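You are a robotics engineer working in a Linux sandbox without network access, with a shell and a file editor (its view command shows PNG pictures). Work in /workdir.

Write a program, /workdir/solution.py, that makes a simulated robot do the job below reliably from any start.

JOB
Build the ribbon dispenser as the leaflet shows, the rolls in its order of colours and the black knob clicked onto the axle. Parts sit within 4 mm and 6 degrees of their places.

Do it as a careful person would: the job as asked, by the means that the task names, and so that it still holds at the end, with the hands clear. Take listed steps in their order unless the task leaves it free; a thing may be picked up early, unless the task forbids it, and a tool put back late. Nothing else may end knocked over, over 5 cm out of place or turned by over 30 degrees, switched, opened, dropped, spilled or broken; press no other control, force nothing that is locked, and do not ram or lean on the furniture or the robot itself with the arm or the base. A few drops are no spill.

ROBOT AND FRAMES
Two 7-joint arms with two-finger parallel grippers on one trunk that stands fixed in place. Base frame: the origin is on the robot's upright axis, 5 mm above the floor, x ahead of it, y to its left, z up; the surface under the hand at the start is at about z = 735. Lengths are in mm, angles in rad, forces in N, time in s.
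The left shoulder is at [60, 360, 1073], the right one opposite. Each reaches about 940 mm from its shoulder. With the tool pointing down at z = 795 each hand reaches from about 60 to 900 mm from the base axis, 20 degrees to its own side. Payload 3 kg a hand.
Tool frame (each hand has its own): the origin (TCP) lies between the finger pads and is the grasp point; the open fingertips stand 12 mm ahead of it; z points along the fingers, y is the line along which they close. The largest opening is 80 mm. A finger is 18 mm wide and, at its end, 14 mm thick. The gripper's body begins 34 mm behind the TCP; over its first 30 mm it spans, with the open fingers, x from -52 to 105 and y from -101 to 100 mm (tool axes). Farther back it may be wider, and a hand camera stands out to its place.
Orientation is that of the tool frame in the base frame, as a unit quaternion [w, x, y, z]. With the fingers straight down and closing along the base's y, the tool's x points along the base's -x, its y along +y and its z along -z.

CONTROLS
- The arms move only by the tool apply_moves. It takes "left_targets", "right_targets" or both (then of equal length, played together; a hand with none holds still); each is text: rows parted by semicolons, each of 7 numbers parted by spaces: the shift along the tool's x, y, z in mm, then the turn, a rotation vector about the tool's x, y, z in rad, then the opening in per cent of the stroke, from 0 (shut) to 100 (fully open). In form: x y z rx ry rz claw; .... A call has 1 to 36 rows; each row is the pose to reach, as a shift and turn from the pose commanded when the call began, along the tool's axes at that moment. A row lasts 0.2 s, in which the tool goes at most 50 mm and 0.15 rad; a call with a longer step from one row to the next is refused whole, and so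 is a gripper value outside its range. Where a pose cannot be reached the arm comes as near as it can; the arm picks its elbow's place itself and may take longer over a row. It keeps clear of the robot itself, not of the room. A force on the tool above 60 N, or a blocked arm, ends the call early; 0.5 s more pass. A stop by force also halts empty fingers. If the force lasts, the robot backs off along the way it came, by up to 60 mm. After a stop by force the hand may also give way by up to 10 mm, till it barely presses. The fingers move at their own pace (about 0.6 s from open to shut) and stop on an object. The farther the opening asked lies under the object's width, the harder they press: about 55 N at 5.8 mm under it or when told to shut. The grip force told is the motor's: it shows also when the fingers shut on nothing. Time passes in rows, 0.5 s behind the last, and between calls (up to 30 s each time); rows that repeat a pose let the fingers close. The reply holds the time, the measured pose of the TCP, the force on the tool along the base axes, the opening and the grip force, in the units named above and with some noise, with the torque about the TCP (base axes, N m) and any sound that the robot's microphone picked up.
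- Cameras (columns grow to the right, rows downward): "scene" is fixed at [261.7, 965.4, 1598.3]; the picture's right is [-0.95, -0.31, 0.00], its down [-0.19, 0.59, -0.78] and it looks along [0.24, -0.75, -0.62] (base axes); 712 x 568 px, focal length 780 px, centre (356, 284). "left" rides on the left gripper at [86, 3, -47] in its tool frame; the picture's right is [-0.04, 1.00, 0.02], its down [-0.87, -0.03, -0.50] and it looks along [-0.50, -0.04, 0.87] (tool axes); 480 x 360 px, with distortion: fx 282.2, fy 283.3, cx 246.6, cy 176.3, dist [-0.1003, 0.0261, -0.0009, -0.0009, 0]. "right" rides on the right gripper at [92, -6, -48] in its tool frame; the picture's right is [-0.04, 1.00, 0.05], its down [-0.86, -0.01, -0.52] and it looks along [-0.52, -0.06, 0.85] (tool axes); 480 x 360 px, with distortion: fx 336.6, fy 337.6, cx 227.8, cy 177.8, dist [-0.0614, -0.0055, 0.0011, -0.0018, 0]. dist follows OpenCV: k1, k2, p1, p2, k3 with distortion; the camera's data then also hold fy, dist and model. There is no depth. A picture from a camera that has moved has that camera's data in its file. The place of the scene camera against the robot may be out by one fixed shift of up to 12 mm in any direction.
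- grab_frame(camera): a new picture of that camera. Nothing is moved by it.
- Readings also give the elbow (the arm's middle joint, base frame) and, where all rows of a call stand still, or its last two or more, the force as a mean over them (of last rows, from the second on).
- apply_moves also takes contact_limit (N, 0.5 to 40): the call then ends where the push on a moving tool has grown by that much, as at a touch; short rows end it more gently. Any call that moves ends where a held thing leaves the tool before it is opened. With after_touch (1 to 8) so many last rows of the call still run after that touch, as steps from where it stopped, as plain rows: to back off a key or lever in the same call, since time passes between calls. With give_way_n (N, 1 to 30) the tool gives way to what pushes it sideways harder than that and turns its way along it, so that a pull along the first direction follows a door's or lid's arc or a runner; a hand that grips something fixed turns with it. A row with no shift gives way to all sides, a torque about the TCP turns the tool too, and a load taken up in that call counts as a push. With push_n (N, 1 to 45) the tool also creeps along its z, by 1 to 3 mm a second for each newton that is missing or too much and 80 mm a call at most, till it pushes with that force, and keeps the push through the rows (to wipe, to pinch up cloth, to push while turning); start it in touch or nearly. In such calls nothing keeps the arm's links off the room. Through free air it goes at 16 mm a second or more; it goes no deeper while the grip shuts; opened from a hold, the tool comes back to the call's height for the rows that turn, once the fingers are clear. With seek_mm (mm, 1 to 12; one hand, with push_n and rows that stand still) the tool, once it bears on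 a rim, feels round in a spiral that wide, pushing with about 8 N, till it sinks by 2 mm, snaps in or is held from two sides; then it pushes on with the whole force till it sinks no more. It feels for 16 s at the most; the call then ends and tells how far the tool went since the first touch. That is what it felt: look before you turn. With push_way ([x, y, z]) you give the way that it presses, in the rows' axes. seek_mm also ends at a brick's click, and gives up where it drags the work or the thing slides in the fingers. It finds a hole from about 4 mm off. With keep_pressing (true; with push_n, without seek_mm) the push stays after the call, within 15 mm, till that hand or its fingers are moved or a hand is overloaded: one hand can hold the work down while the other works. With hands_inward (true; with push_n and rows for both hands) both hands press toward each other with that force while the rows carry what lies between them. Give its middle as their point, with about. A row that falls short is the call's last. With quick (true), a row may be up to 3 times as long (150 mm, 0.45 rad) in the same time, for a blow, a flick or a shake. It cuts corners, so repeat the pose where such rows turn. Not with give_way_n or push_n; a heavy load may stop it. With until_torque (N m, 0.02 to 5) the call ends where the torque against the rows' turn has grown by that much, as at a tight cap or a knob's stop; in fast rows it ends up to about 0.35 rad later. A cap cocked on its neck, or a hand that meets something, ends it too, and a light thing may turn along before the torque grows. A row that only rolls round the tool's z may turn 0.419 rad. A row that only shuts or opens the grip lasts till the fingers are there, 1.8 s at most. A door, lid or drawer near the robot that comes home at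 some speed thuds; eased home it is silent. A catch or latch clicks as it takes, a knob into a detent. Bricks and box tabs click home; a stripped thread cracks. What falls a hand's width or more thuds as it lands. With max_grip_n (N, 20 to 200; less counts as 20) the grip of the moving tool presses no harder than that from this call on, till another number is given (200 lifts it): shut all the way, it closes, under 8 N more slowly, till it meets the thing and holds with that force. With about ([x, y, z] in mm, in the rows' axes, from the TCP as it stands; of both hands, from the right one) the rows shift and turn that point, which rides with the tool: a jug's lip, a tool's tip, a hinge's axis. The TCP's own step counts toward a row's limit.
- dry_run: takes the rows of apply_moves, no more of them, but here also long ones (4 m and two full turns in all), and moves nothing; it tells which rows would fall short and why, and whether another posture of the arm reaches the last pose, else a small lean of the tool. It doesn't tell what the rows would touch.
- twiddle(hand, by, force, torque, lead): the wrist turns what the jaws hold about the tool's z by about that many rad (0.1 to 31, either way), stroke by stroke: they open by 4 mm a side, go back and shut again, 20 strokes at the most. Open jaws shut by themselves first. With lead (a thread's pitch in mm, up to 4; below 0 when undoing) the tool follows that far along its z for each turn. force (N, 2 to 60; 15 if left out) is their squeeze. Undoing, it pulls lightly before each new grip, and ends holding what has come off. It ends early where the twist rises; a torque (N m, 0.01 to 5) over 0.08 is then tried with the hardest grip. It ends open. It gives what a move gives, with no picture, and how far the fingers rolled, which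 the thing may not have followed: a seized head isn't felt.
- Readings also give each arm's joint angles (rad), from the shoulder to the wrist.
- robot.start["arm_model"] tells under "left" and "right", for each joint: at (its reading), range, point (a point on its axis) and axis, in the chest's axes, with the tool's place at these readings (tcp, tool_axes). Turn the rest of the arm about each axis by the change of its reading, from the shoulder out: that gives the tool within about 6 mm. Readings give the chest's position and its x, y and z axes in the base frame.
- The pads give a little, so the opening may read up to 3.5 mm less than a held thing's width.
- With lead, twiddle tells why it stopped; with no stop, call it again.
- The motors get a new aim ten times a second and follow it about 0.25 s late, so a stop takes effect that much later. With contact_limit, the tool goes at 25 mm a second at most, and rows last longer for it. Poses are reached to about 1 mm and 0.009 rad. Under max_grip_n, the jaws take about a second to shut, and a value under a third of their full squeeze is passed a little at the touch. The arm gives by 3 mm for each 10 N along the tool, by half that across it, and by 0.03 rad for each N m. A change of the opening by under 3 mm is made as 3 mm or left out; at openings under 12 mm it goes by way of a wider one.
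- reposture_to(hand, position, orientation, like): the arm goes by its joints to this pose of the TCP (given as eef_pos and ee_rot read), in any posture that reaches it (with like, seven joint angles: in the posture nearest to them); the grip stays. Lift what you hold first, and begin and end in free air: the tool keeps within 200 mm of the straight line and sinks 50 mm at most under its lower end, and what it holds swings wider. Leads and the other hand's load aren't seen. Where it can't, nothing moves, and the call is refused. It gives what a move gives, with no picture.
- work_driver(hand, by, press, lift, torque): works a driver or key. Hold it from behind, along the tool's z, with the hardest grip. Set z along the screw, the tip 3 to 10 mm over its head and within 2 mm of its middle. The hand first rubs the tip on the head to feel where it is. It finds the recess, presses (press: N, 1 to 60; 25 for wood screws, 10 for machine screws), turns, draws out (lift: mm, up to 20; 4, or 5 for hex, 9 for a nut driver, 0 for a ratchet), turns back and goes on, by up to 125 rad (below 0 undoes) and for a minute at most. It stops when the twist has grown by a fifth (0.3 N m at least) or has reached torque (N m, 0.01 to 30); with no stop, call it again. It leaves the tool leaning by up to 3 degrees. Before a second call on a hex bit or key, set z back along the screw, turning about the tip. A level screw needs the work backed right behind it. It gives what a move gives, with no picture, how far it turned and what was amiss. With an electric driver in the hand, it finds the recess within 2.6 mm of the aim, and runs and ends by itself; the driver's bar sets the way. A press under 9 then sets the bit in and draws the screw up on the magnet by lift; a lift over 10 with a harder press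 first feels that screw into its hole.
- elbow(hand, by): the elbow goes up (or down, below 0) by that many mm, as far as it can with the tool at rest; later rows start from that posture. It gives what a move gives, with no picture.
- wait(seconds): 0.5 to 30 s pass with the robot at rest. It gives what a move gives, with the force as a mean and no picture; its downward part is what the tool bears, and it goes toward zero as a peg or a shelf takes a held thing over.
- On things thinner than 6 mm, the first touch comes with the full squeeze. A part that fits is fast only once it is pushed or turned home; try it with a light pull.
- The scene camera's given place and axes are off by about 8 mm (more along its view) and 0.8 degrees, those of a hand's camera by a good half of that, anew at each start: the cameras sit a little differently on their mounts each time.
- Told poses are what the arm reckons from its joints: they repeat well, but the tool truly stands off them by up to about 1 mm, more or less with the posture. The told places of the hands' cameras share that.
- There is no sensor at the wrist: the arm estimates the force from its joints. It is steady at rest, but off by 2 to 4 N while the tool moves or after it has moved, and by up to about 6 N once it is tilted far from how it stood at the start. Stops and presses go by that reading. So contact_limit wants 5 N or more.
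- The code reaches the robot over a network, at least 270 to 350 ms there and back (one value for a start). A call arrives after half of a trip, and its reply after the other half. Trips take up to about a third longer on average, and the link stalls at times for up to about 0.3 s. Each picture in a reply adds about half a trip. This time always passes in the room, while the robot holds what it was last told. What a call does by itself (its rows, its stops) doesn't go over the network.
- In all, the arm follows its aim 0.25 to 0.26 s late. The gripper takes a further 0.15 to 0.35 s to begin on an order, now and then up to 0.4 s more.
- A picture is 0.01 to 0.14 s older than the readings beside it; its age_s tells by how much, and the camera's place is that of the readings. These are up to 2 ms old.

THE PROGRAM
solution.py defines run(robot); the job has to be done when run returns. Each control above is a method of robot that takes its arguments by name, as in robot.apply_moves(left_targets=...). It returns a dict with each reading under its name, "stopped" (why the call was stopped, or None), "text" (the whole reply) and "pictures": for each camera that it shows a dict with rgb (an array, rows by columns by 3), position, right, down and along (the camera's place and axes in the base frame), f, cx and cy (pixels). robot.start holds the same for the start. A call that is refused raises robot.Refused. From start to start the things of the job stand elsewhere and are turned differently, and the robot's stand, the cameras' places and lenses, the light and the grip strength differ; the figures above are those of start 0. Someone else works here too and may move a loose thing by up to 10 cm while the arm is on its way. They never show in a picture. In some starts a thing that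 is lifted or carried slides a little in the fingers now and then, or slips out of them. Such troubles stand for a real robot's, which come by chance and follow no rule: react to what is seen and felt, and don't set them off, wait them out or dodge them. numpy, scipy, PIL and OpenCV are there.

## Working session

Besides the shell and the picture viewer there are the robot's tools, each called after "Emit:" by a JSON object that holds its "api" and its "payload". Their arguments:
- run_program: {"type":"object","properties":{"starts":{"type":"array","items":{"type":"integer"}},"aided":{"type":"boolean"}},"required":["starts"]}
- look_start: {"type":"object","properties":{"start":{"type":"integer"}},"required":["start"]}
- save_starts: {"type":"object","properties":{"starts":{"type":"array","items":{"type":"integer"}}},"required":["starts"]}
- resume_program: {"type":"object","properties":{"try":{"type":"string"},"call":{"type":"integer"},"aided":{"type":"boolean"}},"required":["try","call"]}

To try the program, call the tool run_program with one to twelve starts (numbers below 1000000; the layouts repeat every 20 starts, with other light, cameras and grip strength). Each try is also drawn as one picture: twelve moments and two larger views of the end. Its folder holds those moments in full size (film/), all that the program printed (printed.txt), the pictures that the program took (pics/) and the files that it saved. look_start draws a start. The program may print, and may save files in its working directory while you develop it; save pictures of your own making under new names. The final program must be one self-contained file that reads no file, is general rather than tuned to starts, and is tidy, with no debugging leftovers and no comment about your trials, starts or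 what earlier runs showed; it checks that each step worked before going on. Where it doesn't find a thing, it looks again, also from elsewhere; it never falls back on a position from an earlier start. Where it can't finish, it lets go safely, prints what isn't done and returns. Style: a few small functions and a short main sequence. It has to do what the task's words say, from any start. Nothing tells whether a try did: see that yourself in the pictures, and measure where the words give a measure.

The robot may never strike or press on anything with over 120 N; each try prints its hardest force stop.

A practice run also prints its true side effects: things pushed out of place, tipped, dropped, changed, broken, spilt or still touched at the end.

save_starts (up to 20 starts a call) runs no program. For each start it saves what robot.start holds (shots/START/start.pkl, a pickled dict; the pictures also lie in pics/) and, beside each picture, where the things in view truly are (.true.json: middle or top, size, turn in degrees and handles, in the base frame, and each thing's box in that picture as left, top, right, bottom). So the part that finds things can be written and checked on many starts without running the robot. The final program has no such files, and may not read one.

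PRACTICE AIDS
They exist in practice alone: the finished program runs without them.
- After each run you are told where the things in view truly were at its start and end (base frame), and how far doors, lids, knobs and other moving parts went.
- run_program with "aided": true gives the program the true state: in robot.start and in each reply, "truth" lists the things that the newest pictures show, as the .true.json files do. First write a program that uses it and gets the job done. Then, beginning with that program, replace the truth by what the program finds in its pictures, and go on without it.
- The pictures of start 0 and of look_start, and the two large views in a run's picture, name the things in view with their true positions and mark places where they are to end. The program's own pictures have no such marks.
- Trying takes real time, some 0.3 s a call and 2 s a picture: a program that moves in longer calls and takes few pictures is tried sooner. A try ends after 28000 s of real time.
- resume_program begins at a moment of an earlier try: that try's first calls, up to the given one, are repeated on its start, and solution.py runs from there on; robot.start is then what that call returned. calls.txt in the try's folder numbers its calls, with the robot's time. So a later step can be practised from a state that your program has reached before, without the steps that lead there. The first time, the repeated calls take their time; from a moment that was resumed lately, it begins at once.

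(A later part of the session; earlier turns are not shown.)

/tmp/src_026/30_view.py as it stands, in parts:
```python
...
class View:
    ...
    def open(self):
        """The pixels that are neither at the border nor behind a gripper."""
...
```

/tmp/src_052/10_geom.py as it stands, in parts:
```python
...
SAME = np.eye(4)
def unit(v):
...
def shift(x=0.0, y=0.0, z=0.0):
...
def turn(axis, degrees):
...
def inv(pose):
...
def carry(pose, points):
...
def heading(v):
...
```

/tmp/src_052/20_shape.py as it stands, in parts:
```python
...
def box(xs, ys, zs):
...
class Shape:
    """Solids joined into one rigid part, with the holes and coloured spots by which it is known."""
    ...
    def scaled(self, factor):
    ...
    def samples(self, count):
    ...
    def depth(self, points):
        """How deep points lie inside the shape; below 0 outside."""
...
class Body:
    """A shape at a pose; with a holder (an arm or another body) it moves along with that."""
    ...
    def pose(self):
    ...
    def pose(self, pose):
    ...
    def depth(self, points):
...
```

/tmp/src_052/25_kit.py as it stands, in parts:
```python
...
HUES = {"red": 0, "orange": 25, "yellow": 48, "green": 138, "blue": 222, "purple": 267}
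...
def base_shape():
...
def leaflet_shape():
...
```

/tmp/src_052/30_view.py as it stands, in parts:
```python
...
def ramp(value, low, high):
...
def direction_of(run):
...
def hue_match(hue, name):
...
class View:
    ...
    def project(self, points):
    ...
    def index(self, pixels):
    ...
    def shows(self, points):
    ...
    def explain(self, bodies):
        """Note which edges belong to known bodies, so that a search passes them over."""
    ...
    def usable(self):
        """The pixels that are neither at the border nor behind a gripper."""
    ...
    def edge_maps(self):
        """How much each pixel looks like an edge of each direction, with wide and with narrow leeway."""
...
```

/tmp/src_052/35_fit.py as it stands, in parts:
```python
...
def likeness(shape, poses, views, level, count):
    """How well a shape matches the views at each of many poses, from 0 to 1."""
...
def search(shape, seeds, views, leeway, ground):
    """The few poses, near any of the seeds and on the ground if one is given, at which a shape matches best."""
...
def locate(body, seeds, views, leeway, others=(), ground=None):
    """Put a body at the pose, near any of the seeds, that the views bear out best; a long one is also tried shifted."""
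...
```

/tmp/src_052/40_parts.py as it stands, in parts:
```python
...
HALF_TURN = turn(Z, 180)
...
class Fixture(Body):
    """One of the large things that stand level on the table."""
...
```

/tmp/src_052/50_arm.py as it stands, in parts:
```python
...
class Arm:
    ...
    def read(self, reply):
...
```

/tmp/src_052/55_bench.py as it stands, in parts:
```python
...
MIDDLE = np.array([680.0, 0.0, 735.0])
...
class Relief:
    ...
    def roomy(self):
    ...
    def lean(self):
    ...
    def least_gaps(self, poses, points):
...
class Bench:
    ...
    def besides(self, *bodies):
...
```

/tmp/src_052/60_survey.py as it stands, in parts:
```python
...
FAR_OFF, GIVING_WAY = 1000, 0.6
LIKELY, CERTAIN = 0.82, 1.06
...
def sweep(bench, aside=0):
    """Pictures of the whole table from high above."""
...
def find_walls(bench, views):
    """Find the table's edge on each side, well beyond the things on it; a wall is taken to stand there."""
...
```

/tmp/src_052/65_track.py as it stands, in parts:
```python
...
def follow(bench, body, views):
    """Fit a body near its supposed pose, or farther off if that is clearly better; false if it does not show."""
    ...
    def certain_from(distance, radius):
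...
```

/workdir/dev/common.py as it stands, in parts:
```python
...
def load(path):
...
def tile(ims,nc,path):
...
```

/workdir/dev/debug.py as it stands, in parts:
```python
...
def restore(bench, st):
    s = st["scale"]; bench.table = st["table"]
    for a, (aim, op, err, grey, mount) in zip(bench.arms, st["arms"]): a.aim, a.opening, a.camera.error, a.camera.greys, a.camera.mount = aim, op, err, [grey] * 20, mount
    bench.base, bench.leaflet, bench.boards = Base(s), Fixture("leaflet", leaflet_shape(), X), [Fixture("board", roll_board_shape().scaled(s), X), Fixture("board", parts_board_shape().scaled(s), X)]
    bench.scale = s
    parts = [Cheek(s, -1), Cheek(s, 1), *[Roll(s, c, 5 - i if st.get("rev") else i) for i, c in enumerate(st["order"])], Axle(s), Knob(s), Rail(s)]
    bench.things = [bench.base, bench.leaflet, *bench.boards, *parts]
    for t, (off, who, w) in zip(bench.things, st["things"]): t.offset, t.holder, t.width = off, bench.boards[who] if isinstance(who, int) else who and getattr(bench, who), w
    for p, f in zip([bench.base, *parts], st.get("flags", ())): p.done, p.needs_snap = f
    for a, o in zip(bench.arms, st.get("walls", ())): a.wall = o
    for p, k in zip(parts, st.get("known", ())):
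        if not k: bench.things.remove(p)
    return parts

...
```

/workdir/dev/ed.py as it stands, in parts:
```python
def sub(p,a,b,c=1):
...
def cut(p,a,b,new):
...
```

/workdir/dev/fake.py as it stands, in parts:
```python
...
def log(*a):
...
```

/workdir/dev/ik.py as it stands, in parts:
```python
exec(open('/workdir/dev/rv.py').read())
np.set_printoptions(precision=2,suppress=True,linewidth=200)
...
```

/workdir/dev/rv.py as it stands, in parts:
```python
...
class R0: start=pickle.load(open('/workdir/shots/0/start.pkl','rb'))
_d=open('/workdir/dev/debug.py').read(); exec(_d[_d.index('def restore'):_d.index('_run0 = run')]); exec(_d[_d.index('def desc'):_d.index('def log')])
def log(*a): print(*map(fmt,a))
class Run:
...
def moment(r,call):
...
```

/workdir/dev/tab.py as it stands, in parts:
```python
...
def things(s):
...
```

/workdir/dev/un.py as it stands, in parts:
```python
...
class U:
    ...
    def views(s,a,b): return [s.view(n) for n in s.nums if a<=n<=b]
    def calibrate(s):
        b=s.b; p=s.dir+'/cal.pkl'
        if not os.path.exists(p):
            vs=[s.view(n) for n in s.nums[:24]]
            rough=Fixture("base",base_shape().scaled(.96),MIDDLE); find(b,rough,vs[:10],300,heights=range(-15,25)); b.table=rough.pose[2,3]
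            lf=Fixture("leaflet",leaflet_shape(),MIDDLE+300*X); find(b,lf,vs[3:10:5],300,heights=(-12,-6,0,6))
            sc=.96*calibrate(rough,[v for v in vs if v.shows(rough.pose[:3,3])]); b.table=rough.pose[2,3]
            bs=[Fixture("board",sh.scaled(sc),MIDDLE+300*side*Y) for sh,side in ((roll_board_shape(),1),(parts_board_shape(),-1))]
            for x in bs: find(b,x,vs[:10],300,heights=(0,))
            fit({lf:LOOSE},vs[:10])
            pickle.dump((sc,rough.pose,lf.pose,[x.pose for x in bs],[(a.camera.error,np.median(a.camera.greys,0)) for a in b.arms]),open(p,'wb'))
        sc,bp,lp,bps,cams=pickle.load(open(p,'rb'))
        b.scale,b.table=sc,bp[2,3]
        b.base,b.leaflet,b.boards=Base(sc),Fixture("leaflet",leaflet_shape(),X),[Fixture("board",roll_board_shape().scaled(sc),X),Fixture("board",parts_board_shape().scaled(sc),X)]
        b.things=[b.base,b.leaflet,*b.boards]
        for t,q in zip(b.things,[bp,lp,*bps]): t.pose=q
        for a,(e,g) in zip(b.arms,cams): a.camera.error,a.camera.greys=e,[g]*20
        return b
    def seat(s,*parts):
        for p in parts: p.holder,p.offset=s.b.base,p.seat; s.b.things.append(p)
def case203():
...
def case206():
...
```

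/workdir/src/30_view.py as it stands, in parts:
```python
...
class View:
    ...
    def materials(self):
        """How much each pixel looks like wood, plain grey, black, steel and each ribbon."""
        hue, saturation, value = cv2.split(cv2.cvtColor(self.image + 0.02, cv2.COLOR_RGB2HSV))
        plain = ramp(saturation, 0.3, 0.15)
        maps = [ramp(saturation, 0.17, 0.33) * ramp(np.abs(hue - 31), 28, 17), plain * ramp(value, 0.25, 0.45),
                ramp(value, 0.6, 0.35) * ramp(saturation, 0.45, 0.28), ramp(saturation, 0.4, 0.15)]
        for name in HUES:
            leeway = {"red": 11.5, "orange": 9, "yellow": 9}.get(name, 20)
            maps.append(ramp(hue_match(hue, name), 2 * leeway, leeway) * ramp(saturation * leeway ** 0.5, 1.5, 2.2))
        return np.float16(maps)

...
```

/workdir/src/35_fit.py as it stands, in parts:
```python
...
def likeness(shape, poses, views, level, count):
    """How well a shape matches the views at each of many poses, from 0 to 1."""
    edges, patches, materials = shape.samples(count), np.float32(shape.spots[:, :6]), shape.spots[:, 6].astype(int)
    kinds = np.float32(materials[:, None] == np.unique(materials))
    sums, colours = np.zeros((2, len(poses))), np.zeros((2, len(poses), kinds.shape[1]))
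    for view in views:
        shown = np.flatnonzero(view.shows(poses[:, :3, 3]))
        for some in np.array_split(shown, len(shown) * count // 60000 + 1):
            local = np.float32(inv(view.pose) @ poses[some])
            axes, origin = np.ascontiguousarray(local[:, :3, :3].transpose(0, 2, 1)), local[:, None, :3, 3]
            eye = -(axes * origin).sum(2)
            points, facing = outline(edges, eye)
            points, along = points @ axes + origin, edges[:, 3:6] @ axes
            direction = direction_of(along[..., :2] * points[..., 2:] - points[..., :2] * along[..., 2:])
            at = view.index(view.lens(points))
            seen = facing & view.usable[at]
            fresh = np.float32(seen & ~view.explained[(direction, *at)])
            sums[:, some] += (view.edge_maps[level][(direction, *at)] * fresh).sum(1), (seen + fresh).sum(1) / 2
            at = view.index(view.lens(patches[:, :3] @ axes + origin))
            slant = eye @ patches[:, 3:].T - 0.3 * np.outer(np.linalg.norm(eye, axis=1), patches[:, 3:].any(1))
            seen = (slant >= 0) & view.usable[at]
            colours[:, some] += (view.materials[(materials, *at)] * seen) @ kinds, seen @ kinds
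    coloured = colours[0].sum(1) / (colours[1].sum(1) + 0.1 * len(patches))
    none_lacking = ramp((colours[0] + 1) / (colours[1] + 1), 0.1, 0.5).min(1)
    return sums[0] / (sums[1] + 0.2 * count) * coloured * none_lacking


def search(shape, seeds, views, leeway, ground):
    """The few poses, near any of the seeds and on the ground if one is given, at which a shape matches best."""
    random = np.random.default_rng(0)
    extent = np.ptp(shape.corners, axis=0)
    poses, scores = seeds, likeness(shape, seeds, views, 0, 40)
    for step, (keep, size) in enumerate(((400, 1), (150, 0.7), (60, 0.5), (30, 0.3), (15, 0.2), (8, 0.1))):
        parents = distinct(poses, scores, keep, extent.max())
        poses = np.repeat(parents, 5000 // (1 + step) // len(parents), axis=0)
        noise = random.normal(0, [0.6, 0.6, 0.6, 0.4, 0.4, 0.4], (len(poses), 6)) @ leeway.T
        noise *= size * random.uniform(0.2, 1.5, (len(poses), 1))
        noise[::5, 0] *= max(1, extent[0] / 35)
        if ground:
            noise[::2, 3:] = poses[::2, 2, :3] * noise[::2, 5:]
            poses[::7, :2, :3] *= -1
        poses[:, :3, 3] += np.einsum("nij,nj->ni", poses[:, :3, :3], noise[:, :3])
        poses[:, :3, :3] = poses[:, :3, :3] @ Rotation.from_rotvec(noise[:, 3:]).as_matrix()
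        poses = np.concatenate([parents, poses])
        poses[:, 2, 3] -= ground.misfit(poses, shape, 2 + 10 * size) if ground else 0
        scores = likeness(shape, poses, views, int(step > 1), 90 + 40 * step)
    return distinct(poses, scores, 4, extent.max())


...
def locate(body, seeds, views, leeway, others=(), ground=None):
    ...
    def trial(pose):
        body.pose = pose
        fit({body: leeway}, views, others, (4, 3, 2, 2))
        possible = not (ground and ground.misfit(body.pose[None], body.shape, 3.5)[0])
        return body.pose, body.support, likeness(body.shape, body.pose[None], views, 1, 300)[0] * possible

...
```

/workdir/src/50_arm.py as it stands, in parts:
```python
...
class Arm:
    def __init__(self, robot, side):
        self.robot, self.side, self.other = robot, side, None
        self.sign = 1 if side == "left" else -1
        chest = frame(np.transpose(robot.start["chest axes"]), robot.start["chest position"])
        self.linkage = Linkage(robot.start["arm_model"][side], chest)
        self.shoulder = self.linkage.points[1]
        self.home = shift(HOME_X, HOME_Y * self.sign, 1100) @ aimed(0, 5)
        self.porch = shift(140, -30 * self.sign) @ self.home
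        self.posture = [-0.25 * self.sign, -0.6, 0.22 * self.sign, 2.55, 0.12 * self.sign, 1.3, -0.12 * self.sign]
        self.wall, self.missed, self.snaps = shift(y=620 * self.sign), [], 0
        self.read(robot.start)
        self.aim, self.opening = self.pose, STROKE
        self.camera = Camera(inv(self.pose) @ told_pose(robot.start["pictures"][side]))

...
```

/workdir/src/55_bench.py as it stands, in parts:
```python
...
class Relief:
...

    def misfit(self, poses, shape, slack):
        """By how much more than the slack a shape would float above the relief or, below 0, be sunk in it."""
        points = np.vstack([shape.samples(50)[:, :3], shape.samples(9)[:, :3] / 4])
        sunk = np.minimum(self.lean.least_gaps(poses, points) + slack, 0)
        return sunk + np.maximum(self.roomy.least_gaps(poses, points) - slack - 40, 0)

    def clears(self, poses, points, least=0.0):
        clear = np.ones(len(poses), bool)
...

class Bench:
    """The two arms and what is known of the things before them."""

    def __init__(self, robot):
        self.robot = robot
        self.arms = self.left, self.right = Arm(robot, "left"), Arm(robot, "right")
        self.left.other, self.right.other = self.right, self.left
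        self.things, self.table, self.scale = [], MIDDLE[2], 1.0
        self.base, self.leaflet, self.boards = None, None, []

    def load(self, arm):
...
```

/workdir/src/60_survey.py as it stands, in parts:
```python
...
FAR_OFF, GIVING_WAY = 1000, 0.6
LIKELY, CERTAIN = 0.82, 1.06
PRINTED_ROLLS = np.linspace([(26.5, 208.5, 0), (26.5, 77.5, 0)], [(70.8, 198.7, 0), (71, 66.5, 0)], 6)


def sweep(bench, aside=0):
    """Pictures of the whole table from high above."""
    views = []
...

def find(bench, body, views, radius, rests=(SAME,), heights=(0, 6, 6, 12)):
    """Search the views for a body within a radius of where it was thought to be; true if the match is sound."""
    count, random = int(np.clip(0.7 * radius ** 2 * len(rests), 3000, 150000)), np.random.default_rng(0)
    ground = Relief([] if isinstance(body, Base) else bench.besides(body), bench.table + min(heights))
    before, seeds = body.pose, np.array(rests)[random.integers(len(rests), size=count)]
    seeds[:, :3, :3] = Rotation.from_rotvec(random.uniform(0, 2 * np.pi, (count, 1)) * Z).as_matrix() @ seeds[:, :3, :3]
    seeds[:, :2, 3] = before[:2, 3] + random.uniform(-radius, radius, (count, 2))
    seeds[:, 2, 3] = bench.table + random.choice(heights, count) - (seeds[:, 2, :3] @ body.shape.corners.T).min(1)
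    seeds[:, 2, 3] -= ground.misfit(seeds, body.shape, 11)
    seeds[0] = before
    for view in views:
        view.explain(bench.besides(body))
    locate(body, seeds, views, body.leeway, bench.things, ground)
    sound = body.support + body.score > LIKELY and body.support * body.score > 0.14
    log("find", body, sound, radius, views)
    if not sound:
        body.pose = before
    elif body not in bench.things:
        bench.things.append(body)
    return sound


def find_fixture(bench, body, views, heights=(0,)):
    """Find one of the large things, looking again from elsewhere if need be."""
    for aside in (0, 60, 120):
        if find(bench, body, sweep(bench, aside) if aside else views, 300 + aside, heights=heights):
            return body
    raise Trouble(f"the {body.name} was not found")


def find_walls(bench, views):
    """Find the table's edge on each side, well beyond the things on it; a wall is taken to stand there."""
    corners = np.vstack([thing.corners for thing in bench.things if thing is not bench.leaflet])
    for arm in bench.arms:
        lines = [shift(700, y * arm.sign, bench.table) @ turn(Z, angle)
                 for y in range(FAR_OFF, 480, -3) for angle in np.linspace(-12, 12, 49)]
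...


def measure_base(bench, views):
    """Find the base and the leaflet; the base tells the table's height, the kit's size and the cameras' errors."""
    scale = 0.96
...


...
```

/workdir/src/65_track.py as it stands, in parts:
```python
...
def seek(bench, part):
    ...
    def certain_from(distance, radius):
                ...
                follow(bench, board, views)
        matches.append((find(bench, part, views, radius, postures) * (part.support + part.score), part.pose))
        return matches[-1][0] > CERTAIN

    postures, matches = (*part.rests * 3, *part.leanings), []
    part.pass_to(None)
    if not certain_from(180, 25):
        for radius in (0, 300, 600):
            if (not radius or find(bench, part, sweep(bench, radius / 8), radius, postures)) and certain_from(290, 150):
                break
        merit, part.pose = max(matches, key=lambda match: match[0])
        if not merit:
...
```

```bash
cd /workdir && cat dev/ed.py; grep -n "def leaflet_shape" -A10 src/25_kit.py; cat > /tmp/e1.py <<'E'
exec(open('/workdir/dev/ed.py').read())
sub('30','''        for name in HUES:
            leeway = {"red": 11.5, "orange": 9, "yellow": 9}.get(name, 20)
            maps.append(ramp(hue_match(hue, name), 2 * leeway, leeway) * ramp(saturation * leeway ** 0.5, 1.5, 2.2))
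''','''        vivid = saturation * (1 + 0.25 * ramp(value, 0.95, 1.3))  # glare washes a colour out
        for name in HUES:
            leeway = {"red": 11.5, "orange": 9, "yellow": 9}.get(name, 20)
            maps.append(ramp(hue_match(hue, name), 2 * leeway, leeway) * ramp(vivid * leeway ** 0.75, 2.6, 3.8))
''')
sub('35','''            slant = eye @ patches[:, 3:].T - 0.3 * np.outer(np.linalg.norm(eye, axis=1), patches[:, 3:].any(1))
            seen = (slant >= 0) & view.usable[at]
''','''            seen = ramp(unit(eye) @ patches[:, 3:].T + ~patches[:, 3:].any(1), 0.15, 0.65) * view.usable[at]
''')
sub('35','''    random = np.random.default_rng(0)
    extent = np.ptp(shape.corners, axis=0)
    poses, scores = seeds, likeness(shape, seeds, views, 0, 40)
''','''    def rate(poses, level, count):
        return likeness(shape, poses, views, level, count) * (ground.allows(poses) if ground else 1)

    random = np.random.default_rng(0)
    extent = np.ptp(shape.corners, axis=0)
    poses, scores = seeds, rate(seeds, 0, 40)
''')
sub('35','''        scores = likeness(shape, poses, views, int(step > 1), 90 + 40 * step)
''','''        scores = rate(poses, int(step > 1), 90 + 40 * step)
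''')
sub('35','''        possible = not (ground and ground.misfit(body.pose[None], body.shape, 3.5)[0])
''','''        possible = not ground or ground.allows(body.pose) and not ground.misfit(body.pose[None], body.shape, 3.5)[0]
''')
sub('55','''    def misfit(self, poses, shape, slack):
        """By how much more than the slack a shape would float above the relief or, below 0, be sunk in it."""
        points = np.vstack([shape.samples(50)[:, :3], shape.samples(9)[:, :3] / 4])
        sunk = np.minimum(self.lean.least_gaps(poses, points) + slack, 0)
        return sunk + np.maximum(self.roomy.least_gaps(poses, points) - slack - 40, 0)

''','')
sub('55','''class Bench:
''','''class Ground(Relief):
    """What a thing that is looked for may lie on, and the spaces in which it cannot be."""

    def __init__(self, bodies, floor, barred):
        super().__init__(bodies, floor)
        self.barred = barred

    def allows(self, poses):
        return np.all([space.depth(poses[..., :3, 3]) < 0 for space in self.barred], axis=0)

    def misfit(self, poses, shape, slack):
        """By how much more than the slack a shape would float above the ground or, below 0, be sunk in it."""
        points = np.vstack([shape.samples(50)[:, :3], shape.samples(9)[:, :3] / 4])
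        sunk = np.minimum(self.lean.least_gaps(poses, points) + slack, 0)
        return sunk + np.maximum(self.roomy.least_gaps(poses, points) - slack - 40, 0)


class Bench:
''')
sub('55','''        self.base, self.leaflet, self.boards = None, None, []
''','''        self.base, self.leaflet, self.boards, self.off_table = None, None, [], []
''')
cut('60','def find(bench, body','def find_fixture','''def guess(bench, body, views, radius, rests, heights=ON_THE_GROUND, tried=()):
    """Put a body where the views show it best within a radius of where it was, leaving out the tried places."""
    count, random = int(np.clip(0.7 * radius ** 2 * len(rests), 3000, 150000)), np.random.default_rng(0)
    barred = bench.off_table * isinstance(body, Part) + [Body(VICINITY, shift(*place)) for place in tried]
    ground = Ground([] if isinstance(body, Base) else bench.besides(body), bench.table + min(heights), barred)
    seeds = np.array(rests)[random.integers(len(rests), size=count)]
    seeds[:, :3, :3] = Rotation.from_rotvec(random.uniform(0, 2 * np.pi, (count, 1)) * Z).as_matrix() @ seeds[:, :3, :3]
    seeds[:, :2, 3] = body.pose[:2, 3] + random.uniform(-radius, radius, (count, 2))
    seeds[:, 2, 3] = bench.table + random.choice(heights, count) - (seeds[:, 2, :3] @ body.shape.corners.T).min(1)
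    seeds[:, 2, 3] -= ground.misfit(seeds, body.shape, 11)
    seeds[0] = body.pose
    for view in views:
        view.explain(bench.besides(body))
    locate(body, seeds, views, body.leeway, bench.things, ground)


def find(bench, body, views, radius, rests=(SAME,), heights=ON_THE_GROUND):
    """Search the views for a body within a radius of where it was thought to be; true if the match is sound."""
    before = body.pose
    guess(bench, body, views, radius, rests, heights)
    sound = body.support + body.score > LIKELY and body.support * body.score > 0.14
    log("find", body, sound, radius, views)
    if not sound:
        body.pose = before
    elif body not in bench.things:
        bench.things.append(body)
    return sound


''')
cut('60','def find_walls','def measure_base','''def clearest(lines, views):
    """The line along which the views show an edge most clearly, or the first if they show none."""
    points, sums = np.array([carry(line, np.c_[-200:301:10] * X) for line in lines]), np.zeros((2, len(lines)))
    for view in views:
        pixels = view.project(points)
        at = view.index(pixels)
        edge = view.edge_maps[1][(direction_of(np.gradient(pixels, axis=1)), *at)]
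        sums += (edge * view.usable[at]).sum(1), view.usable[at].sum(1)
    return lines[np.argmax(np.maximum(sums[0] / (sums[1] + 15), 0.4))]


def find_table(bench, views):
    """Find the table's near edge, and its edge on each side well beyond the things; a wall is taken to stand there."""
    corners = np.vstack([thing.corners for thing in bench.things if thing is not bench.leaflet])

    def edge(places, bearing, margin):
        lines = [shift(*place, bench.table) @ turn(Z, bearing + angle)
                 for place in places for angle in np.linspace(-12, 12, 49)]
        return clearest([line for line in lines if carry(inv(line), corners)[:, 1].max() < -margin] or lines[:1], views)

    for arm in bench.arms:
        arm.wall = edge([(700, y * arm.sign) for y in range(FAR_OFF, 480, -3)], 90 - 90 * arm.sign, 140)
    edges = [bench.left.wall, bench.right.wall, edge([(x, 0) for x in range(200, 700, 3)], 90, 0)]
    log("edges", *[(line[:2, 3], heading(line[:, 0])) for line in edges])
    bench.off_table = [Body(BEYOND, line) for line in edges] + [Body(OVER_LEAFLET, bench.leaflet.pose, bench.leaflet)]


''')
E
python3 /tmp/e1.py; git -C /workdir status 2>/dev/null | head -1; grep -n "find_walls" src/*.py dev/*.py | cut -c1-140; sed -n 108,114p src/50_arm.py; grep -n "def carry" -A4 src/10_geom.py; grep -n "def unit" -A3 src/10_geom.py; grep -n "wall" dev/fake.py dev/whole.py | cut -c1-220
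```

```text
def sub(p,a,b,c=1):
    p=__import__('glob').glob(f'/workdir/src/{p}*')[0] if '/' not in p else p
    s=open(p).read(); assert s.count(a)>=1,(p,a); open(p,'w').write(s.replace(a,b) if c==0 else s.replace(a,b,c))
def cut(p,a,b,new):
    p=__import__('glob').glob(f'/workdir/src/{p}*')[0] if '/' not in p else p
    s=open(p).read(); i=s.index(a); j=s.index(b,i+1) if b else len(s); open(p,'w').write(s[:i]+new+s[j:])
52:def leaflet_shape():
53-    sheet = Solid(carry(SHEET, box((-210, 210), (0, 297), (-2, 0)).corners))
54-    prints = [(-148, 192, WOOD), (125, 53, WOOD), (180, 53, WOOD), (152, 72, WOOD), (45, 55, WOOD), (-164, 64, BLACK),
55-              (50, 25, PLAIN), (150, 25, PLAIN), (-150, 235, PLAIN), (50, 128, PLAIN), (150, 285, PLAIN)]
56-    return Shape([sheet], (), [np.r_[carry(SHEET, (u, v, 0)), SHEET[:3, 2], look] for u, v, look in prints])
57-
58-
59-def cheek_shape():
60-    solids = [box((-4.9, 4.9), (-27.9, 27.9), (-36, 36)), cylinder(Z, 36, 47, 3, ((0, 0), (2.5, 1.3)))]
61-    faces = [row for e in BOTH for row in spots([e * 5], (-20, 20), (-15, 28), e * X, WOOD)]
62-    return Shape(solids, bore((AXLE_Z - FLOOR_Z - 36) * Z, X, 4.9, 4.75), faces + spots([0], (-20, 20), [36], Z, WOOD))
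src/60_survey.py:92:    find_walls(bench, views)
src/60_survey.py:142:    find_walls(bench, views)
dev/t7.py:19:        vs=loadc(s)[0]; find_walls(b,[v for side in ('left','right') for v in [u for u in vs if u.side==side][:5]]); pickle.dum
        return place - (72 + 75 * np.abs(axis[..., 2:])) * Z

    def room(self, points):
        """How far points are from the wall on this arm's side."""
        return -self.sign * carry(inv(self.wall), points)[..., 1]

    def cramp(self, poses, reach):
49:def carry(pose, points):
50-    return np.asarray(points) @ pose[:3, :3].T + pose[:3, 3]
51-
52-
53-def twist(six):
27:def unit(v):
28-    return v / (np.linalg.norm(v, axis=-1, keepdims=True) + 1e-12)
29-
30-
dev/whole.py:39:    for a in b.arms: a.read(F.reply()); a.aim=a.pose; a.wall=J@a.wall; a.least=999
dev/whole.py:46:    if res!='built': b.parts=parts; pickle.dump([(t.offset,t.holder and (b.things.index(t.holder) if t.holder in b.things else t.holder.side)) for t in b.things]+[b.table,[a.wall for a in b.arms]],open(f'
```

```bash
cd /workdir && cat > /tmp/e2.py <<'E'
exec(open('/workdir/dev/ed.py').read())
sub('60','find_walls(bench, views)','find_table(bench, views)',0)
sub('60','np.c_[-200:301:10]','np.c_[-250:251:10]')
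sub('60','[(700, y * arm.sign)','[(750, y * arm.sign)')
sub('50','return -self.sign * carry(inv(self.wall), points)[..., 1]','return -carry(inv(self.wall), points)[..., 1]')
sub('50','shift(y=620 * self.sign), [], 0','turn(Z, 90 - 90 * self.sign) @ shift(y=620), [], 0')
sub('60','''LIKELY, CERTAIN = 0.82, 1.06
''','''LIKELY, CERTAIN = 0.82, 1.06
ON_THE_GROUND = (0, 6, 6, 12)
BEYOND = Shape([box((-2000, 2000), (-6, 2000), (-500, 500))])
OVER_LEAFLET = Shape([box((-210, 210), (-96, 50), (-500, 500))])
VICINITY = Shape([box((-30, 30), (-30, 30), (-50, 50))])
''')
sub('60','''    locate(body, seeds, views, body.leeway, bench.things, ground)


def find(''','''    locate(body, seeds, views, body.leeway, bench.things, ground)
    return body.support * body.score


def find(''')
sub('60','''    """Put a body where the views show it best within a radius of where it was, leaving out the tried places."""''','''    """Put a body where the views show it best within a radius, but not at a tried place; returns how well it shows."""''')
sub('60','''    guess(bench, body, views, radius, rests, heights)
    sound = body.support + body.score > LIKELY and body.support * body.score > 0.14
''','''    sound = guess(bench, body, views, radius, rests, heights) > 0.14 and body.support + body.score > LIKELY
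''')
sub('65','''        matches.append((find(bench, part, views, radius, postures) * (part.support + part.score), part.pose))
        return matches[-1][0] > CERTAIN

''','''        sound = find(bench, part, views, radius, postures)
        matches.append((sound * (part.support + part.score - 0.04 * len(matches)), part.pose))
        return matches[-1][0] > CERTAIN

    def glimpsed_within(radius):
        part.pose, tried = matches[0][1], [pose[:3, 3] for _, pose in matches]
        return guess(bench, part, sweep(bench, radius / 9), radius, postures, tried=tried) > 0.02

''')
sub('65','''        for radius in (0, 300, 600):
            if (not radius or find(bench, part, sweep(bench, radius / 8), radius, postures)) and certain_from(290, 150):
                break
''','''        for radius in (0, 250, 450, 700):
            with contextlib.suppress(Trouble):
                if (not radius or glimpsed_within(radius)) and certain_from(290, 60 if radius else 150):
                    break
''')
sub('/workdir/dev/debug.py','a.wall = o','a.wall = o @ (HALF_TURN if a.sign * o[0, 0] < 0 else SAME)')
sub('/workdir/dev/un.py','''        return b
    def seat''','''        find_table(b,[s.view(n) for n in s.nums[:10]])
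        return b
    def seat''')
E
python3 /tmp/e2.py
cat > /tmp/t1.py <<'E'
exec(open('/workdir/dev/un.py').read())
u,b,k=case206()
for a,z,r in ((526,532,25),(535,541,150),(546,566,250),(570,591,700)):
    vs=u.views(a,z); k.pose=shift(640,150,900)
    find(b,k,vs,r,(*k.rests*3,*k.leanings))
k.pose=shift(640,150,900); print(guess(b,k,vs,700,(*k.rests*3,*k.leanings),tried=[np.array([660,135,745])]),k.pose[:3,3],k.support,k.score)
E
cat > /tmp/t2.py <<'E'
exec(open('/workdir/dev/un.py').read())
u,b,k=case203()
for a,z,r in ((924,945,250),(960,980,450),(960,980,700),(1031,1051,250)):
    vs=u.views(a,z); k.pose=shift(640,-150,900); t=time.time()
    find(b,k,vs,r,(*k.rests*3,*k.leanings)); print(time.time()-t)
k.pose=shift(640,-150,900); print(guess(b,k,vs,700,(*k.rests*3,*k.leanings),tried=[np.array([673,-39,745])]),k.pose[:3,3],k.support,k.score)
E
(python3 /tmp/t1.py > /tmp/t1.txt 2>&1 &) ; python3 /tmp/t2.py; sleep 5; cat /tmp/t1.txt
```

```text
edges (array([750., 628.]), np.float64(4.5)) (array([ 750., -697.]), np.float64(-178.00000000000003)) (array([473.,   0.]), np.float64(92.0))
find base s0.58 sc0.37 [623.  12. 729.] [-0.09 -1.    0.  ] True 25 
find rail s0.99 sc0.77 [746. -24. 735.] [-0.3   0.95 -0.  ] True 25 
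find knob s0.89 sc0.25 [672. -39. 740.] [0.81 0.58 0.  ] True 250 
12.429150342941284
find knob s0.91 sc0.15 [672. -39. 740.] [0.83 0.56 0.  ] False 450 
11.351304292678833
find knob s0.70 sc0.27 [1264. -641.  751.] [0.36 0.04 0.93] True 700 
8.242358922958374
find knob s0.89 sc0.27 [673. -39. 740.] [0.83 0.55 0.03] True 250 
13.036218404769897
0.2562450962723635 [1285.54 -660.82  742.33] 0.7025589348159285 0.36473110450086316
edges (array([750., 862.]), np.float64(-3.5)) (array([ 750., -676.]), np.float64(176.5)) (array([401.,   0.]), np.float64(86.5))
find base s0.73 sc0.46 [602.   1. 736.] [-0. -1. -0.] True 25 
find yellow roll s1.09 sc0.35 [660. 136. 746.] [-0.05  0.01 -1.  ] True 25 
find yellow roll s1.09 sc0.34 [660. 135. 745.] [-0.04  0.02 -1.  ] True 150 
find yellow roll s1.01 sc0.27 [661. 135. 745.] [-0.04  0.   -1.  ] True 250 
find yellow roll s0.99 sc0.16 [661. 135. 746.] [-0.03 -0.   -1.  ] True 700 
0.070990338794592 [785.76 655.23 760.86] 0.6772173680470849 0.10482651825559243
```

```bash
cd /workdir && python3 - <<'E'
exec(open('/workdir/dev/ed.py').read())
sub('60','''    edges = [bench.left.wall, bench.right.wall, edge([(x, 0) for x in range(200, 700, 3)], 90, 0)]
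''','''    edges = [bench.left.wall, bench.right.wall, edge([(x, 0) for x in range(200, 700, 3)], 90, 0), OUT_OF_REACH]
''')
sub('60','''BEYOND = ''','''OUT_OF_REACH = shift(1080, 0, MIDDLE[2]) @ turn(Z, -90)
BEYOND = ''')
sub('60','''*[(line[:2, 3], heading(line[:, 0])) for line in edges])''','''*[np.r_[line[:2, 3], heading(line[:, 0])] for line in edges[:3]])''')
E
cat > /tmp/w1.py <<'E'
exec(open('/workdir/dev/rv.py').read())
def log(*a): pass
ims=[]
for d in sys.argv[2:]:
    r=Run(d); b=r.b; old=[a.wall[1,3] for a in b.arms]; vs=r.views(0,r.shots[9][0]); b.things=b.things[1:4]
    find_table(b,vs); n=b.off_table[2].pose
    print(d,'old',np.round(old),'new',np.round([a.wall[1,3] for a in b.arms]),[round(float((heading(o.pose[:,0])+45)%90-45),1) for o in b.off_table[:3]],'near',n[0,3],'gap',round(-carry(inv(n),np.vstack([x.corners for x in b.boards]))[:,1].max()))
    v=vs[0]; im=np.ascontiguousarray(v.rgb[...,::-1])
    for o in b.off_table[:3]:
        for p in v.project(carry(o.pose,np.c_[-700:701:15]*X)): cv2.circle(im,tuple(map(int,np.clip(p,-999,999))),2,(0,0,255),-1)
    im=np.ascontiguousarray(cv2.resize(im,(256,192),interpolation=cv2.INTER_AREA)[::-1,::-1]); cv2.putText(im,d,(3,14),0,.45,(0,255,255)); ims.append(im)
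pickle.dump(ims,open(sys.argv[1],'wb'))
E
R=$(ls -d runs/04[2-9]*/ck.pkl runs/05*/ck.pkl | sed 's#runs/##;s#/ck.pkl##' | grep -v "046_start148\|04[78]_start160\|050_start1[68]0\|045_start1[34][76]\|047_start161")
(python3 /tmp/w1.py /tmp/wa.pkl $(echo "$R" | awk 'NR%2') > /tmp/wa.txt &
python3 /tmp/w1.py /tmp/wb.pkl $(echo "$R" | awk 'NR%2==0') > /tmp/wb.txt; wait); cat /tmp/wa.txt /tmp/wb.txt | sort
python3 -c "
exec(open('/workdir/dev/common.py').read())
tile(pickle.load(open('/tmp/wa.pkl','rb'))+pickle.load(open('/tmp/wb.pkl','rb')),6,'/tmp/s.png')"
```

```text
042_start135 old [ 847. -703.] new [ 847. -688.] [2.0, 2.0, 2.0] near 416.0 gap 27
042_start136 old [ 721. -820.] new [ 715. -823.] [-4.5, -4.0, -4.5] near 425.0 gap 22
042_start137 old [1000. -709.] new [1000. -712.] [-12.0, -0.5, -0.5] near 431.0 gap 34
042_start138 old [ 757. -793.] new [ 754. -793.] [-0.5, -1.0, -0.5] near 557.0 gap 37
042_start201 old [ 802. -739.] new [ 805. -733.] [4.5, 4.0, 4.5] near 437.0 gap 35
042_start204 old [ 778. -757.] new [ 778. -760.] [-2.0, -1.5, -2.0] near 569.0 gap 32
045_start143 old [ 622. -697.] new [ 628. -697.] [2.0, 2.0, 2.0] near 473.0 gap 34
045_start149 old [ 823. -724.] new [ 817. -727.] [-6.0, -5.0, -5.0] near 491.0 gap 18
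045_start150 old [ 790. -739.] new [ 784. -745.] [-1.5, -4.5, -4.5] near 524.0 gap 36
045_start156 old [  718. -1000.] new [  715. -1000.] [-4.0, -12.0, -4.5] near 425.0 gap 23
046_start132 old [ 886. -640.] new [ 895. -643.] [-4.5, -4.0, -4.0] near 410.0 gap 38
046_start146 old [1000. -673.] new [1000. -676.] [-12.0, -3.0, -3.5] near 401.0 gap 53
046_start151 old [  730. -1000.] new [  730. -1000.] [-2.0, -12.0, -2.0] near 548.0 gap 36
046_start154 old [ 775. -757.] new [ 778. -757.] [2.0, 2.0, 1.5] near 569.0 gap 37
046_start159 old [1000. -538.] new [1000. -535.] [-12.0, 5.5, 5.0] near 596.0 gap 42
047_start148 old [1000. -589.] new [1000. -589.] [-12.0, 2.5, 3.0] near 473.0 gap 25
047_start162 old [1000. -589.] new [1000. -586.] [-12.0, 2.0, 2.0] near 527.0 gap 14
047_start164 old [ 778. -757.] new [ 775. -757.] [-2.0, -2.0, -2.0] near 569.0 gap 32
047_start165 old [1000. -589.] new [1000. -577.] [-12.0, 3.0, 3.0] near 422.0 gap 43
048_start161 old [ 802. -736.] new [ 805. -733.] [4.0, 4.5, 4.0] near 437.0 gap 37
048_start172 old [1000. -640.] new [1000. -643.] [-12.0, -4.0, -4.0] near 410.0 gap 38
048_start175 old [ 844. -688.] new [ 841. -688.] [4.0, 1.5, 2.0] near 416.0 gap 27
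048_start177 old [ 826. -709.] new [ 826. -709.] [0.0, -0.5, -0.5] near 431.0 gap 34
050_start182 old [ 952. -586.] new [ 949. -586.] [3.5, 2.0, 2.0] near 527.0 gap 13
050_start185 old [1000. -589.] new [1000. -586.] [-12.0, 2.5, 3.0] near 419.0 gap 46
050_start188 old [1000. -592.] new [1000. -589.] [-12.0, 2.5, 3.0] near 473.0 gap 25
051_start160 old [ 841. -691.] new [ 841. -694.] [-1.5, -2.5, -2.5] near 419.0 gap 19
051_start180 old [ 844. -691.] new [ 841. -706.] [-2.0, -2.5, -2.5] near 419.0 gap 18
051_start186 old [ 859. -673.] new [ 856. -676.] [-1.0, -3.5, -3.5] near 401.0 gap 55
051_start194 old [ 778. -745.] new [  781. -1000.] [1.5, -12.0, 2.0] near 569.0 gap 39
051_start196 old [ 718. -811.] new [ 715. -820.] [-4.5, -10.0, -4.5] near 425.0 gap 24
```

View /tmp/s.png

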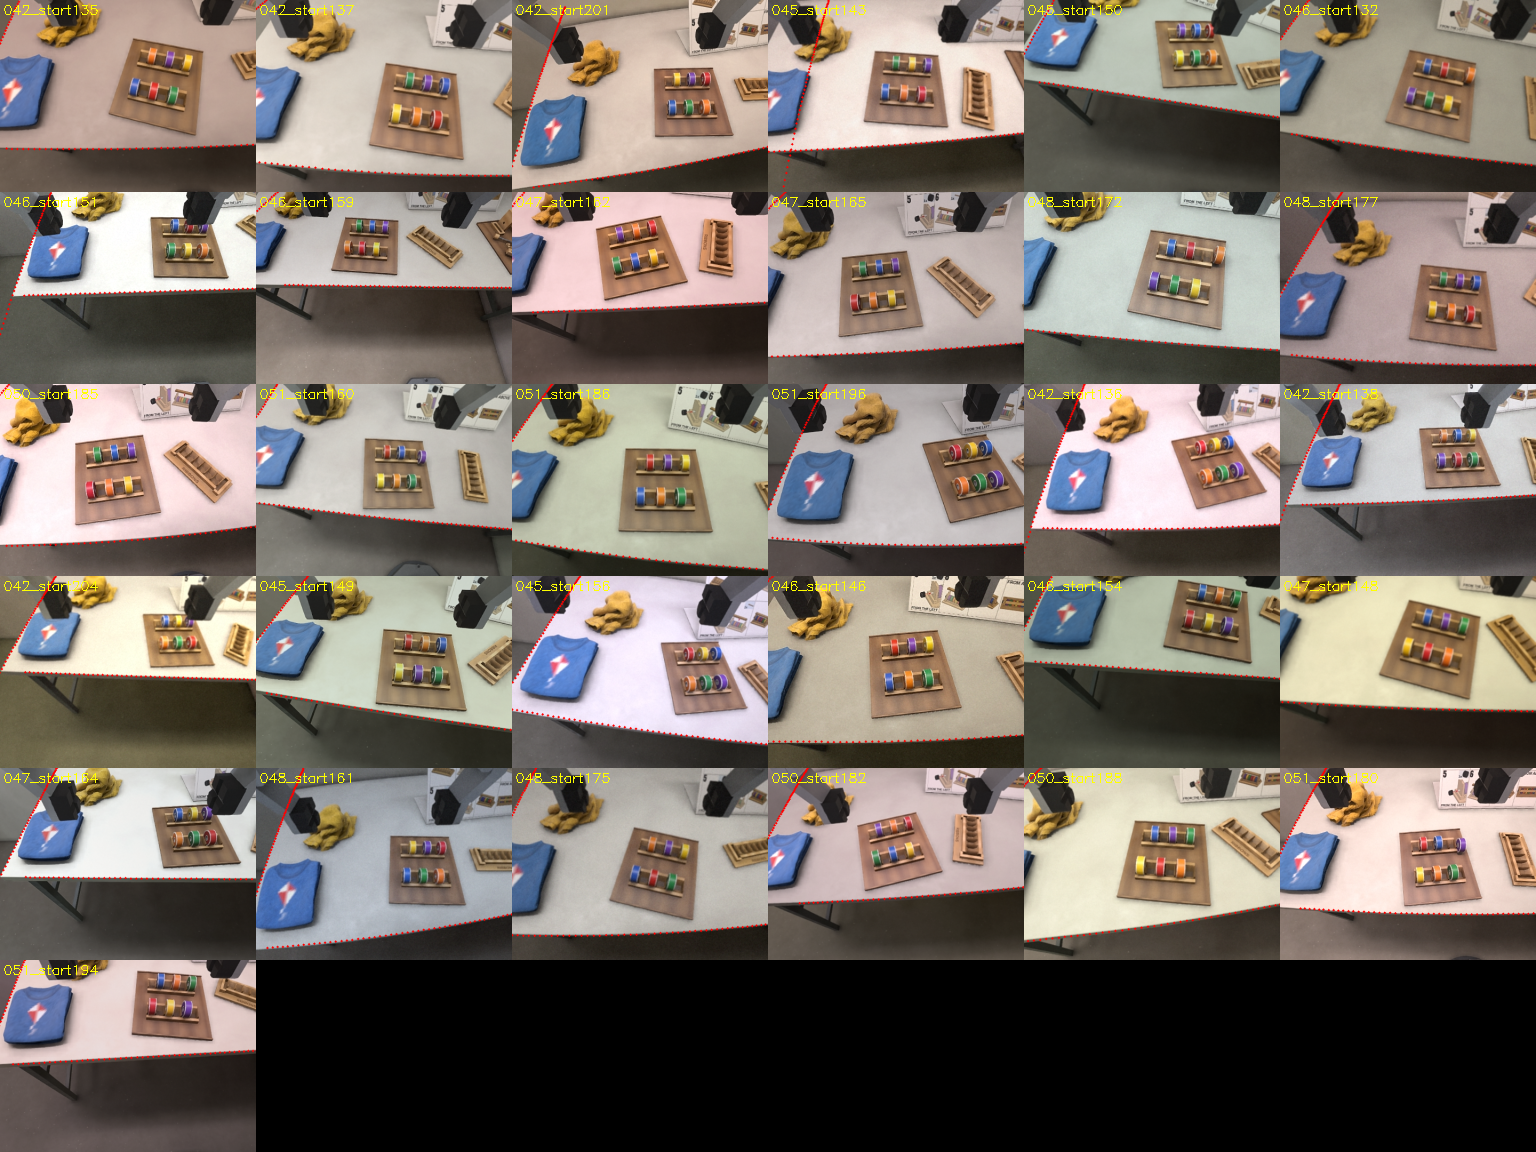

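```bash
cd /workdir && python3 - <<'E'
exec(open('/workdir/dev/ed.py').read())
cut('60','    def edge(places','    log("edges"','''    def edge(places, angles, margin):
        lines = [shift(*place, bench.table) @ turn(Z, angle) for place in places for angle in angles]
        return clearest([line for line in lines if carry(inv(line), corners)[:, 1].max() < -margin] or lines[:1], views)

    front = edge([(x, 0) for x in range(200, 700, 3)], [90, *np.linspace(78, 102, 49)], 0)
    for arm in bench.arms:
        square = heading(front[:, 0]) - 90 * arm.sign + np.linspace(-1, 1, 5)
        arm.wall = edge([(750, y * arm.sign) for y in range(FAR_OFF, 480, -2)], square, 140)
    edges = bench.left.wall, bench.right.wall, front, OUT_OF_REACH
''')
E
R=$(ls -d runs/04[2-9]*/ck.pkl runs/05*/ck.pkl | sed 's#runs/##;s#/ck.pkl##' | grep -v "046_start148")
(python3 /tmp/w1.py /tmp/wa.pkl $(echo "$R" | awk 'NR%2') > /tmp/wa.txt &
python3 /tmp/w1.py /tmp/wb.pkl $(echo "$R" | awk 'NR%2==0') > /tmp/wb.txt; wait); cat /tmp/wa.txt /tmp/wb.txt | sort | cut -c1-54 | paste - - 
cat dev/t9.py | head -40
```

```text
042_start135 old [ 847. -703.] new [ 848. -688.] [1.5,	042_start136 old [ 721. -820.] new [ 716. -824.] [-4.0
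042_start137 old [1000. -709.] new [1000. -710.] [-1.5	042_start138 old [ 757. -793.] new [ 756. -792.] [-1.0
042_start201 old [ 802. -739.] new [ 806. -734.] [4.5,	042_start204 old [ 778. -757.] new [ 778. -758.] [-2.0
045_start137 old [1000. -712.] new [1000. -710.] [-1.5	045_start143 old [ 622. -697.] new [ 628. -696.] [2.0,
045_start146 old [1000. -673.] new [1000. -676.] [-4.5	045_start149 old [ 823. -724.] new [ 818. -728.] [-6.0
045_start150 old [ 790. -739.] new [ 798. -744.] [-5.0	045_start156 old [  718. -1000.] new [  714. -1000.] [
046_start132 old [ 886. -640.] new [ 894. -654.] [-4.0	046_start146 old [1000. -673.] new [1000. -676.] [-4.5
046_start151 old [  730. -1000.] new [  730. -1000.] [	046_start154 old [ 775. -757.] new [ 778. -756.] [2.0,
046_start159 old [1000. -538.] new [1000. -534.] [4.0,	047_start148 old [1000. -589.] new [1000. -588.] [2.0,
047_start160 old [ 844. -691.] new [ 842. -704.] [-2.0	047_start161 old [ 802. -736.] new [ 806. -732.] [4.5,
047_start162 old [1000. -589.] new [1000. -586.] [1.0,	047_start164 old [ 778. -757.] new [ 776. -758.] [-2.0
047_start165 old [1000. -589.] new [1000. -576.] [2.0,	048_start160 old [ 844. -691.] new [ 842. -694.] [-2.0
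048_start161 old [ 802. -736.] new [ 804. -732.] [4.5,	048_start172 old [1000. -640.] new [1000. -642.] [-5.0
048_start175 old [ 844. -688.] new [ 848. -688.] [2.0,	048_start177 old [ 826. -709.] new [ 826. -708.] [0.0,
050_start160 old [ 847. -691.] new [ 844. -694.] [-3.0	050_start180 old [ 844. -691.] new [ 842. -706.] [-2.5
050_start182 old [ 952. -586.] new [ 950. -586.] [3.0,	050_start185 old [1000. -589.] new [1000. -576.] [2.0,
050_start188 old [1000. -592.] new [1000. -588.] [2.0,	051_start160 old [ 841. -691.] new [ 840. -694.] [-1.5
051_start180 old [ 844. -691.] new [ 842. -704.] [-2.5	051_start186 old [ 859. -673.] new [ 864. -674.] [-4.0
051_start194 old [ 778. -745.] new [  780. -1000.] [2.	051_start196 old [ 718. -811.] new [ 716. -820.] [-4.5
exec(open('/workdir/dev/rv.py').read())
import re
def log(*a): pass
if os.environ.get('PATCH'): exec(open(os.environ['PATCH']).read())
rng=np.random.default_rng(1)
for name in sys.argv[1:]:
    r=Run(name); seen=collections.Counter()
    for l in open(r.dir+'/log.txt'):
        m=re.match(r'\[(\d+) \d+s\] grip (.*) s([\d.]+) e\[(.*?)\] \[(.*?)\] (\d) ',l)
        if not m: continue
        c,n=int(m[1]),int(m[6]); kind=m[2].split()[-1]
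        if np.abs(np.float32(m[5].split())).max()>1 or np.abs(np.float32(m[4].split())).max()>1.6 or kind=='base': continue
        seen[kind,n]+=1
        if seen[kind,n]>3 or (n==1 and kind!="roll"): continue
        b,parts=moment(r,c); p,=[p for p in parts if p.name==m[2]]
        cs=[s[0] for s in r.shots if s[0]<=c][-n:]; vs=r.views(cs[0],c); true=p.pose; out=[]
        for k in range(4):
            six=np.array([rng.normal(0,3),0,rng.normal(0,4),0,rng.normal(0,.14),0])*(k>0)
            p.pose=p.holder.pose@twist(six)@inv(p.holder.pose)@true; before=p.pose
            ok=follow(b,p,vs); e=gap(true,p.pose); mv=max(gap(before,p.pose))
            out.append(('ok' if e[0]<2 and e[1]<3 else 'flag' if not ok else 'WRONG' if mv>1.5 else 'MISS')+(f'({e[0]:.0f},{e[1]:.0f})' if not(e[0]<2 and e[1]<3) else ''))
        print(name,c,kind,n,*out,flush=True)
```

```bash
cd /workdir && cat > dev/t12.py <<'E'
exec(open('/workdir/dev/rv.py').read())
import re
def log(*a): pass
for name in sys.argv[1:]:
    r=Run(name); b=r.b; vs=r.views(0,r.shots[9][0]); b.things=b.things[1:4]; find_table(b,vs); off=b.off_table
    # fixtures with uncalibrated cameras
    truth=[x.pose for x in b.things]; b2=r.b=Bench(R0)
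    for a,o in zip(b2.arms,b.arms): a.camera.mount=o.camera.mount
    vs=r.views(0,r.shots[9][0]); txt=open(r.dir+'/log.txt').read()
    rough=Fixture("base",base_shape().scaled(.96),MIDDLE); ok=find(b2,rough,vs,300,heights=range(-15,25)); b2.table=rough.pose[2,3]
    m=re.search(r'find base s([\d.]+) (\w+) 300 ([\d.]+) \[(.*?)\]',txt); print(name,0,'rough',m[1],m[3],round(rough.support,2),round(rough.score,2),ok,round(np.linalg.norm(np.float32(m[4].split())-rough.pose[:3,3]),1),flush=True)
    lf=Fixture("leaflet",leaflet_shape(),MIDDLE+300*X); ok=find(b2,lf,vs[3::5],300,heights=(-12,-6,0,6))
    m=re.search(r'find leaflet s([\d.]+) (\w+) 300 ([\d.]+) \[(.*?)\]',txt); print(name,0,'leaflet',m[1],m[3],round(lf.support,2),round(lf.score,2),ok,round(np.linalg.norm(np.float32(m[4].split())-lf.pose[:3,3]),1),flush=True)
    for l in txt.split('\n'):
        m=re.match(r'\[(\d+) \d+s\] find (.*) s([\d.]+) e\[(.*?)\] (\w+) (25|150) ([\d.]+) \[(.*?)\]',l)
        if not m: continue
        c=int(m[1]); b,parts=moment(r,c); p,=[p for p in [b.base,*parts] if p.name==m[2]]; b.off_table=off
        cs=[s[0] for s in r.shots if s[0]<=c][-3:]; vs=r.views(cs[0],c)
        for board in b.boards:
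            if np.linalg.norm(board.pose[:3,3]-p.pose[:3,3])<200 and 0: follow(b,board,vs)
        guess(b,p,vs,int(m[6]),(*p.rests*3,*p.leanings))
        print(name,c,m[2].replace('left ','').replace('right ','').replace(' ','_'),m[3],m[7],round(p.support,2),round(p.score,2),p.support+p.score>.82 and p.support*p.score>.14,round(np.linalg.norm(np.float32(m[8].split())-p.pose[:3,3]),1),m[5],flush=True)
E
R=$(ls -d runs/04[6-9]*/ck.pkl runs/05*/ck.pkl | sed 's#runs/##;s#/ck.pkl##' | grep -v "04[8]_start160\|050_start160")
(python3 dev/t12.py $(echo "$R" | awk 'NR%2') > /tmp/wa.txt 2>&1 &
python3 dev/t12.py $(echo "$R" | awk 'NR%2==0') > /tmp/wb.txt 2>&1; wait); wc -l /tmp/w[ab].txt
```

```text
Still running in the background as job /tmp/bash_jobs.1000/0e3a184c958c (pid 28957).
```

```bash
cd /workdir && cat > /tmp/s12.py <<'E'
import collections,numpy as np
d=collections.defaultdict(list)
for l in open('/tmp/wa.txt').read().split('\n')+open('/tmp/wb.txt').read().split('\n'):
    w=l.split()
    if len(w)<9: 
        if w: print(l)
        continue
    d[w[2]].append(list(map(float,w[3:7])))
    if w[7]!='True' or float(w[8])>(2.5 if w[1]!='0' else 8): print(l)
for k,v in d.items(): v=np.array(v); print(k,len(v),'median',np.median(v,0).round(2),'worst dscore',(v[:,3]-v[:,1]).min().round(2))
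E
python3 /tmp/s12.py
```

```text
Traceback (most recent call last):
  File "/workdir/dev/t12.py", line 5, in <module>
    r=Run(name); b=r.b; vs=r.views(0,r.shots[9][0]); b.things=b.things[1:4]; find_table(b,vs); off=b.off_table
  File "<string>", line 10, in __init__
TypeError: 'NoneType' object is not iterable
046_start146 0 rough 0.76 0.44 0.69 0.48 True 10.4
046_start146 626 knob 0.44 0.33 0.6 0.41 True 9.7 False
047_start160 303 red_roll 0.40 0.06 0.47 0.22 False 5.0 False
047_start160 387 red_roll 1.07 0.13 0.39 0.09 False 11.2 True
051_start194 505 axle 0.61 0.30 0.54 0.31 True 130.3 True
051_start194 515 axle 0.54 0.33 0.45 0.0 False 279.1 True
051_start194 552 axle 0.75 0.53 0.72 0.53 True 4.9 True
051_start194 562 axle 0.84 0.55 0.79 0.54 True 2.9 True
rough 13 median [0.85 0.6  0.85 0.6 ] worst dscore 0.0
leaflet 13 median [0.91 0.56 0.9  0.58] worst dscore -0.03
base 21 median [0.91 0.65 0.91 0.65] worst dscore 0.0
cheek 26 median [0.91 0.53 0.9  0.52] worst dscore -0.04
blue_roll 13 median [1.03 0.43 1.04 0.45] worst dscore -0.03
orange_roll 13 median [0.99 0.44 0.98 0.47] worst dscore -0.01
red_roll 15 median [1.04 0.37 1.03 0.45] worst dscore -0.04
green_roll 13 median [1.01 0.37 1.02 0.43] worst dscore -0.01
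yellow_roll 13 median [1.01 0.43 1.02 0.45] worst dscore -0.02
purple_roll 13 median [1.04 0.44 1.05 0.47] worst dscore -0.02
axle 19 median [0.75 0.59 0.75 0.56] worst dscore -0.33
knob 32 median [0.9  0.54 0.9  0.52] worst dscore -0.16
rail 21 median [0.99 0.7  0.99 0.69] worst dscore -0.02
```

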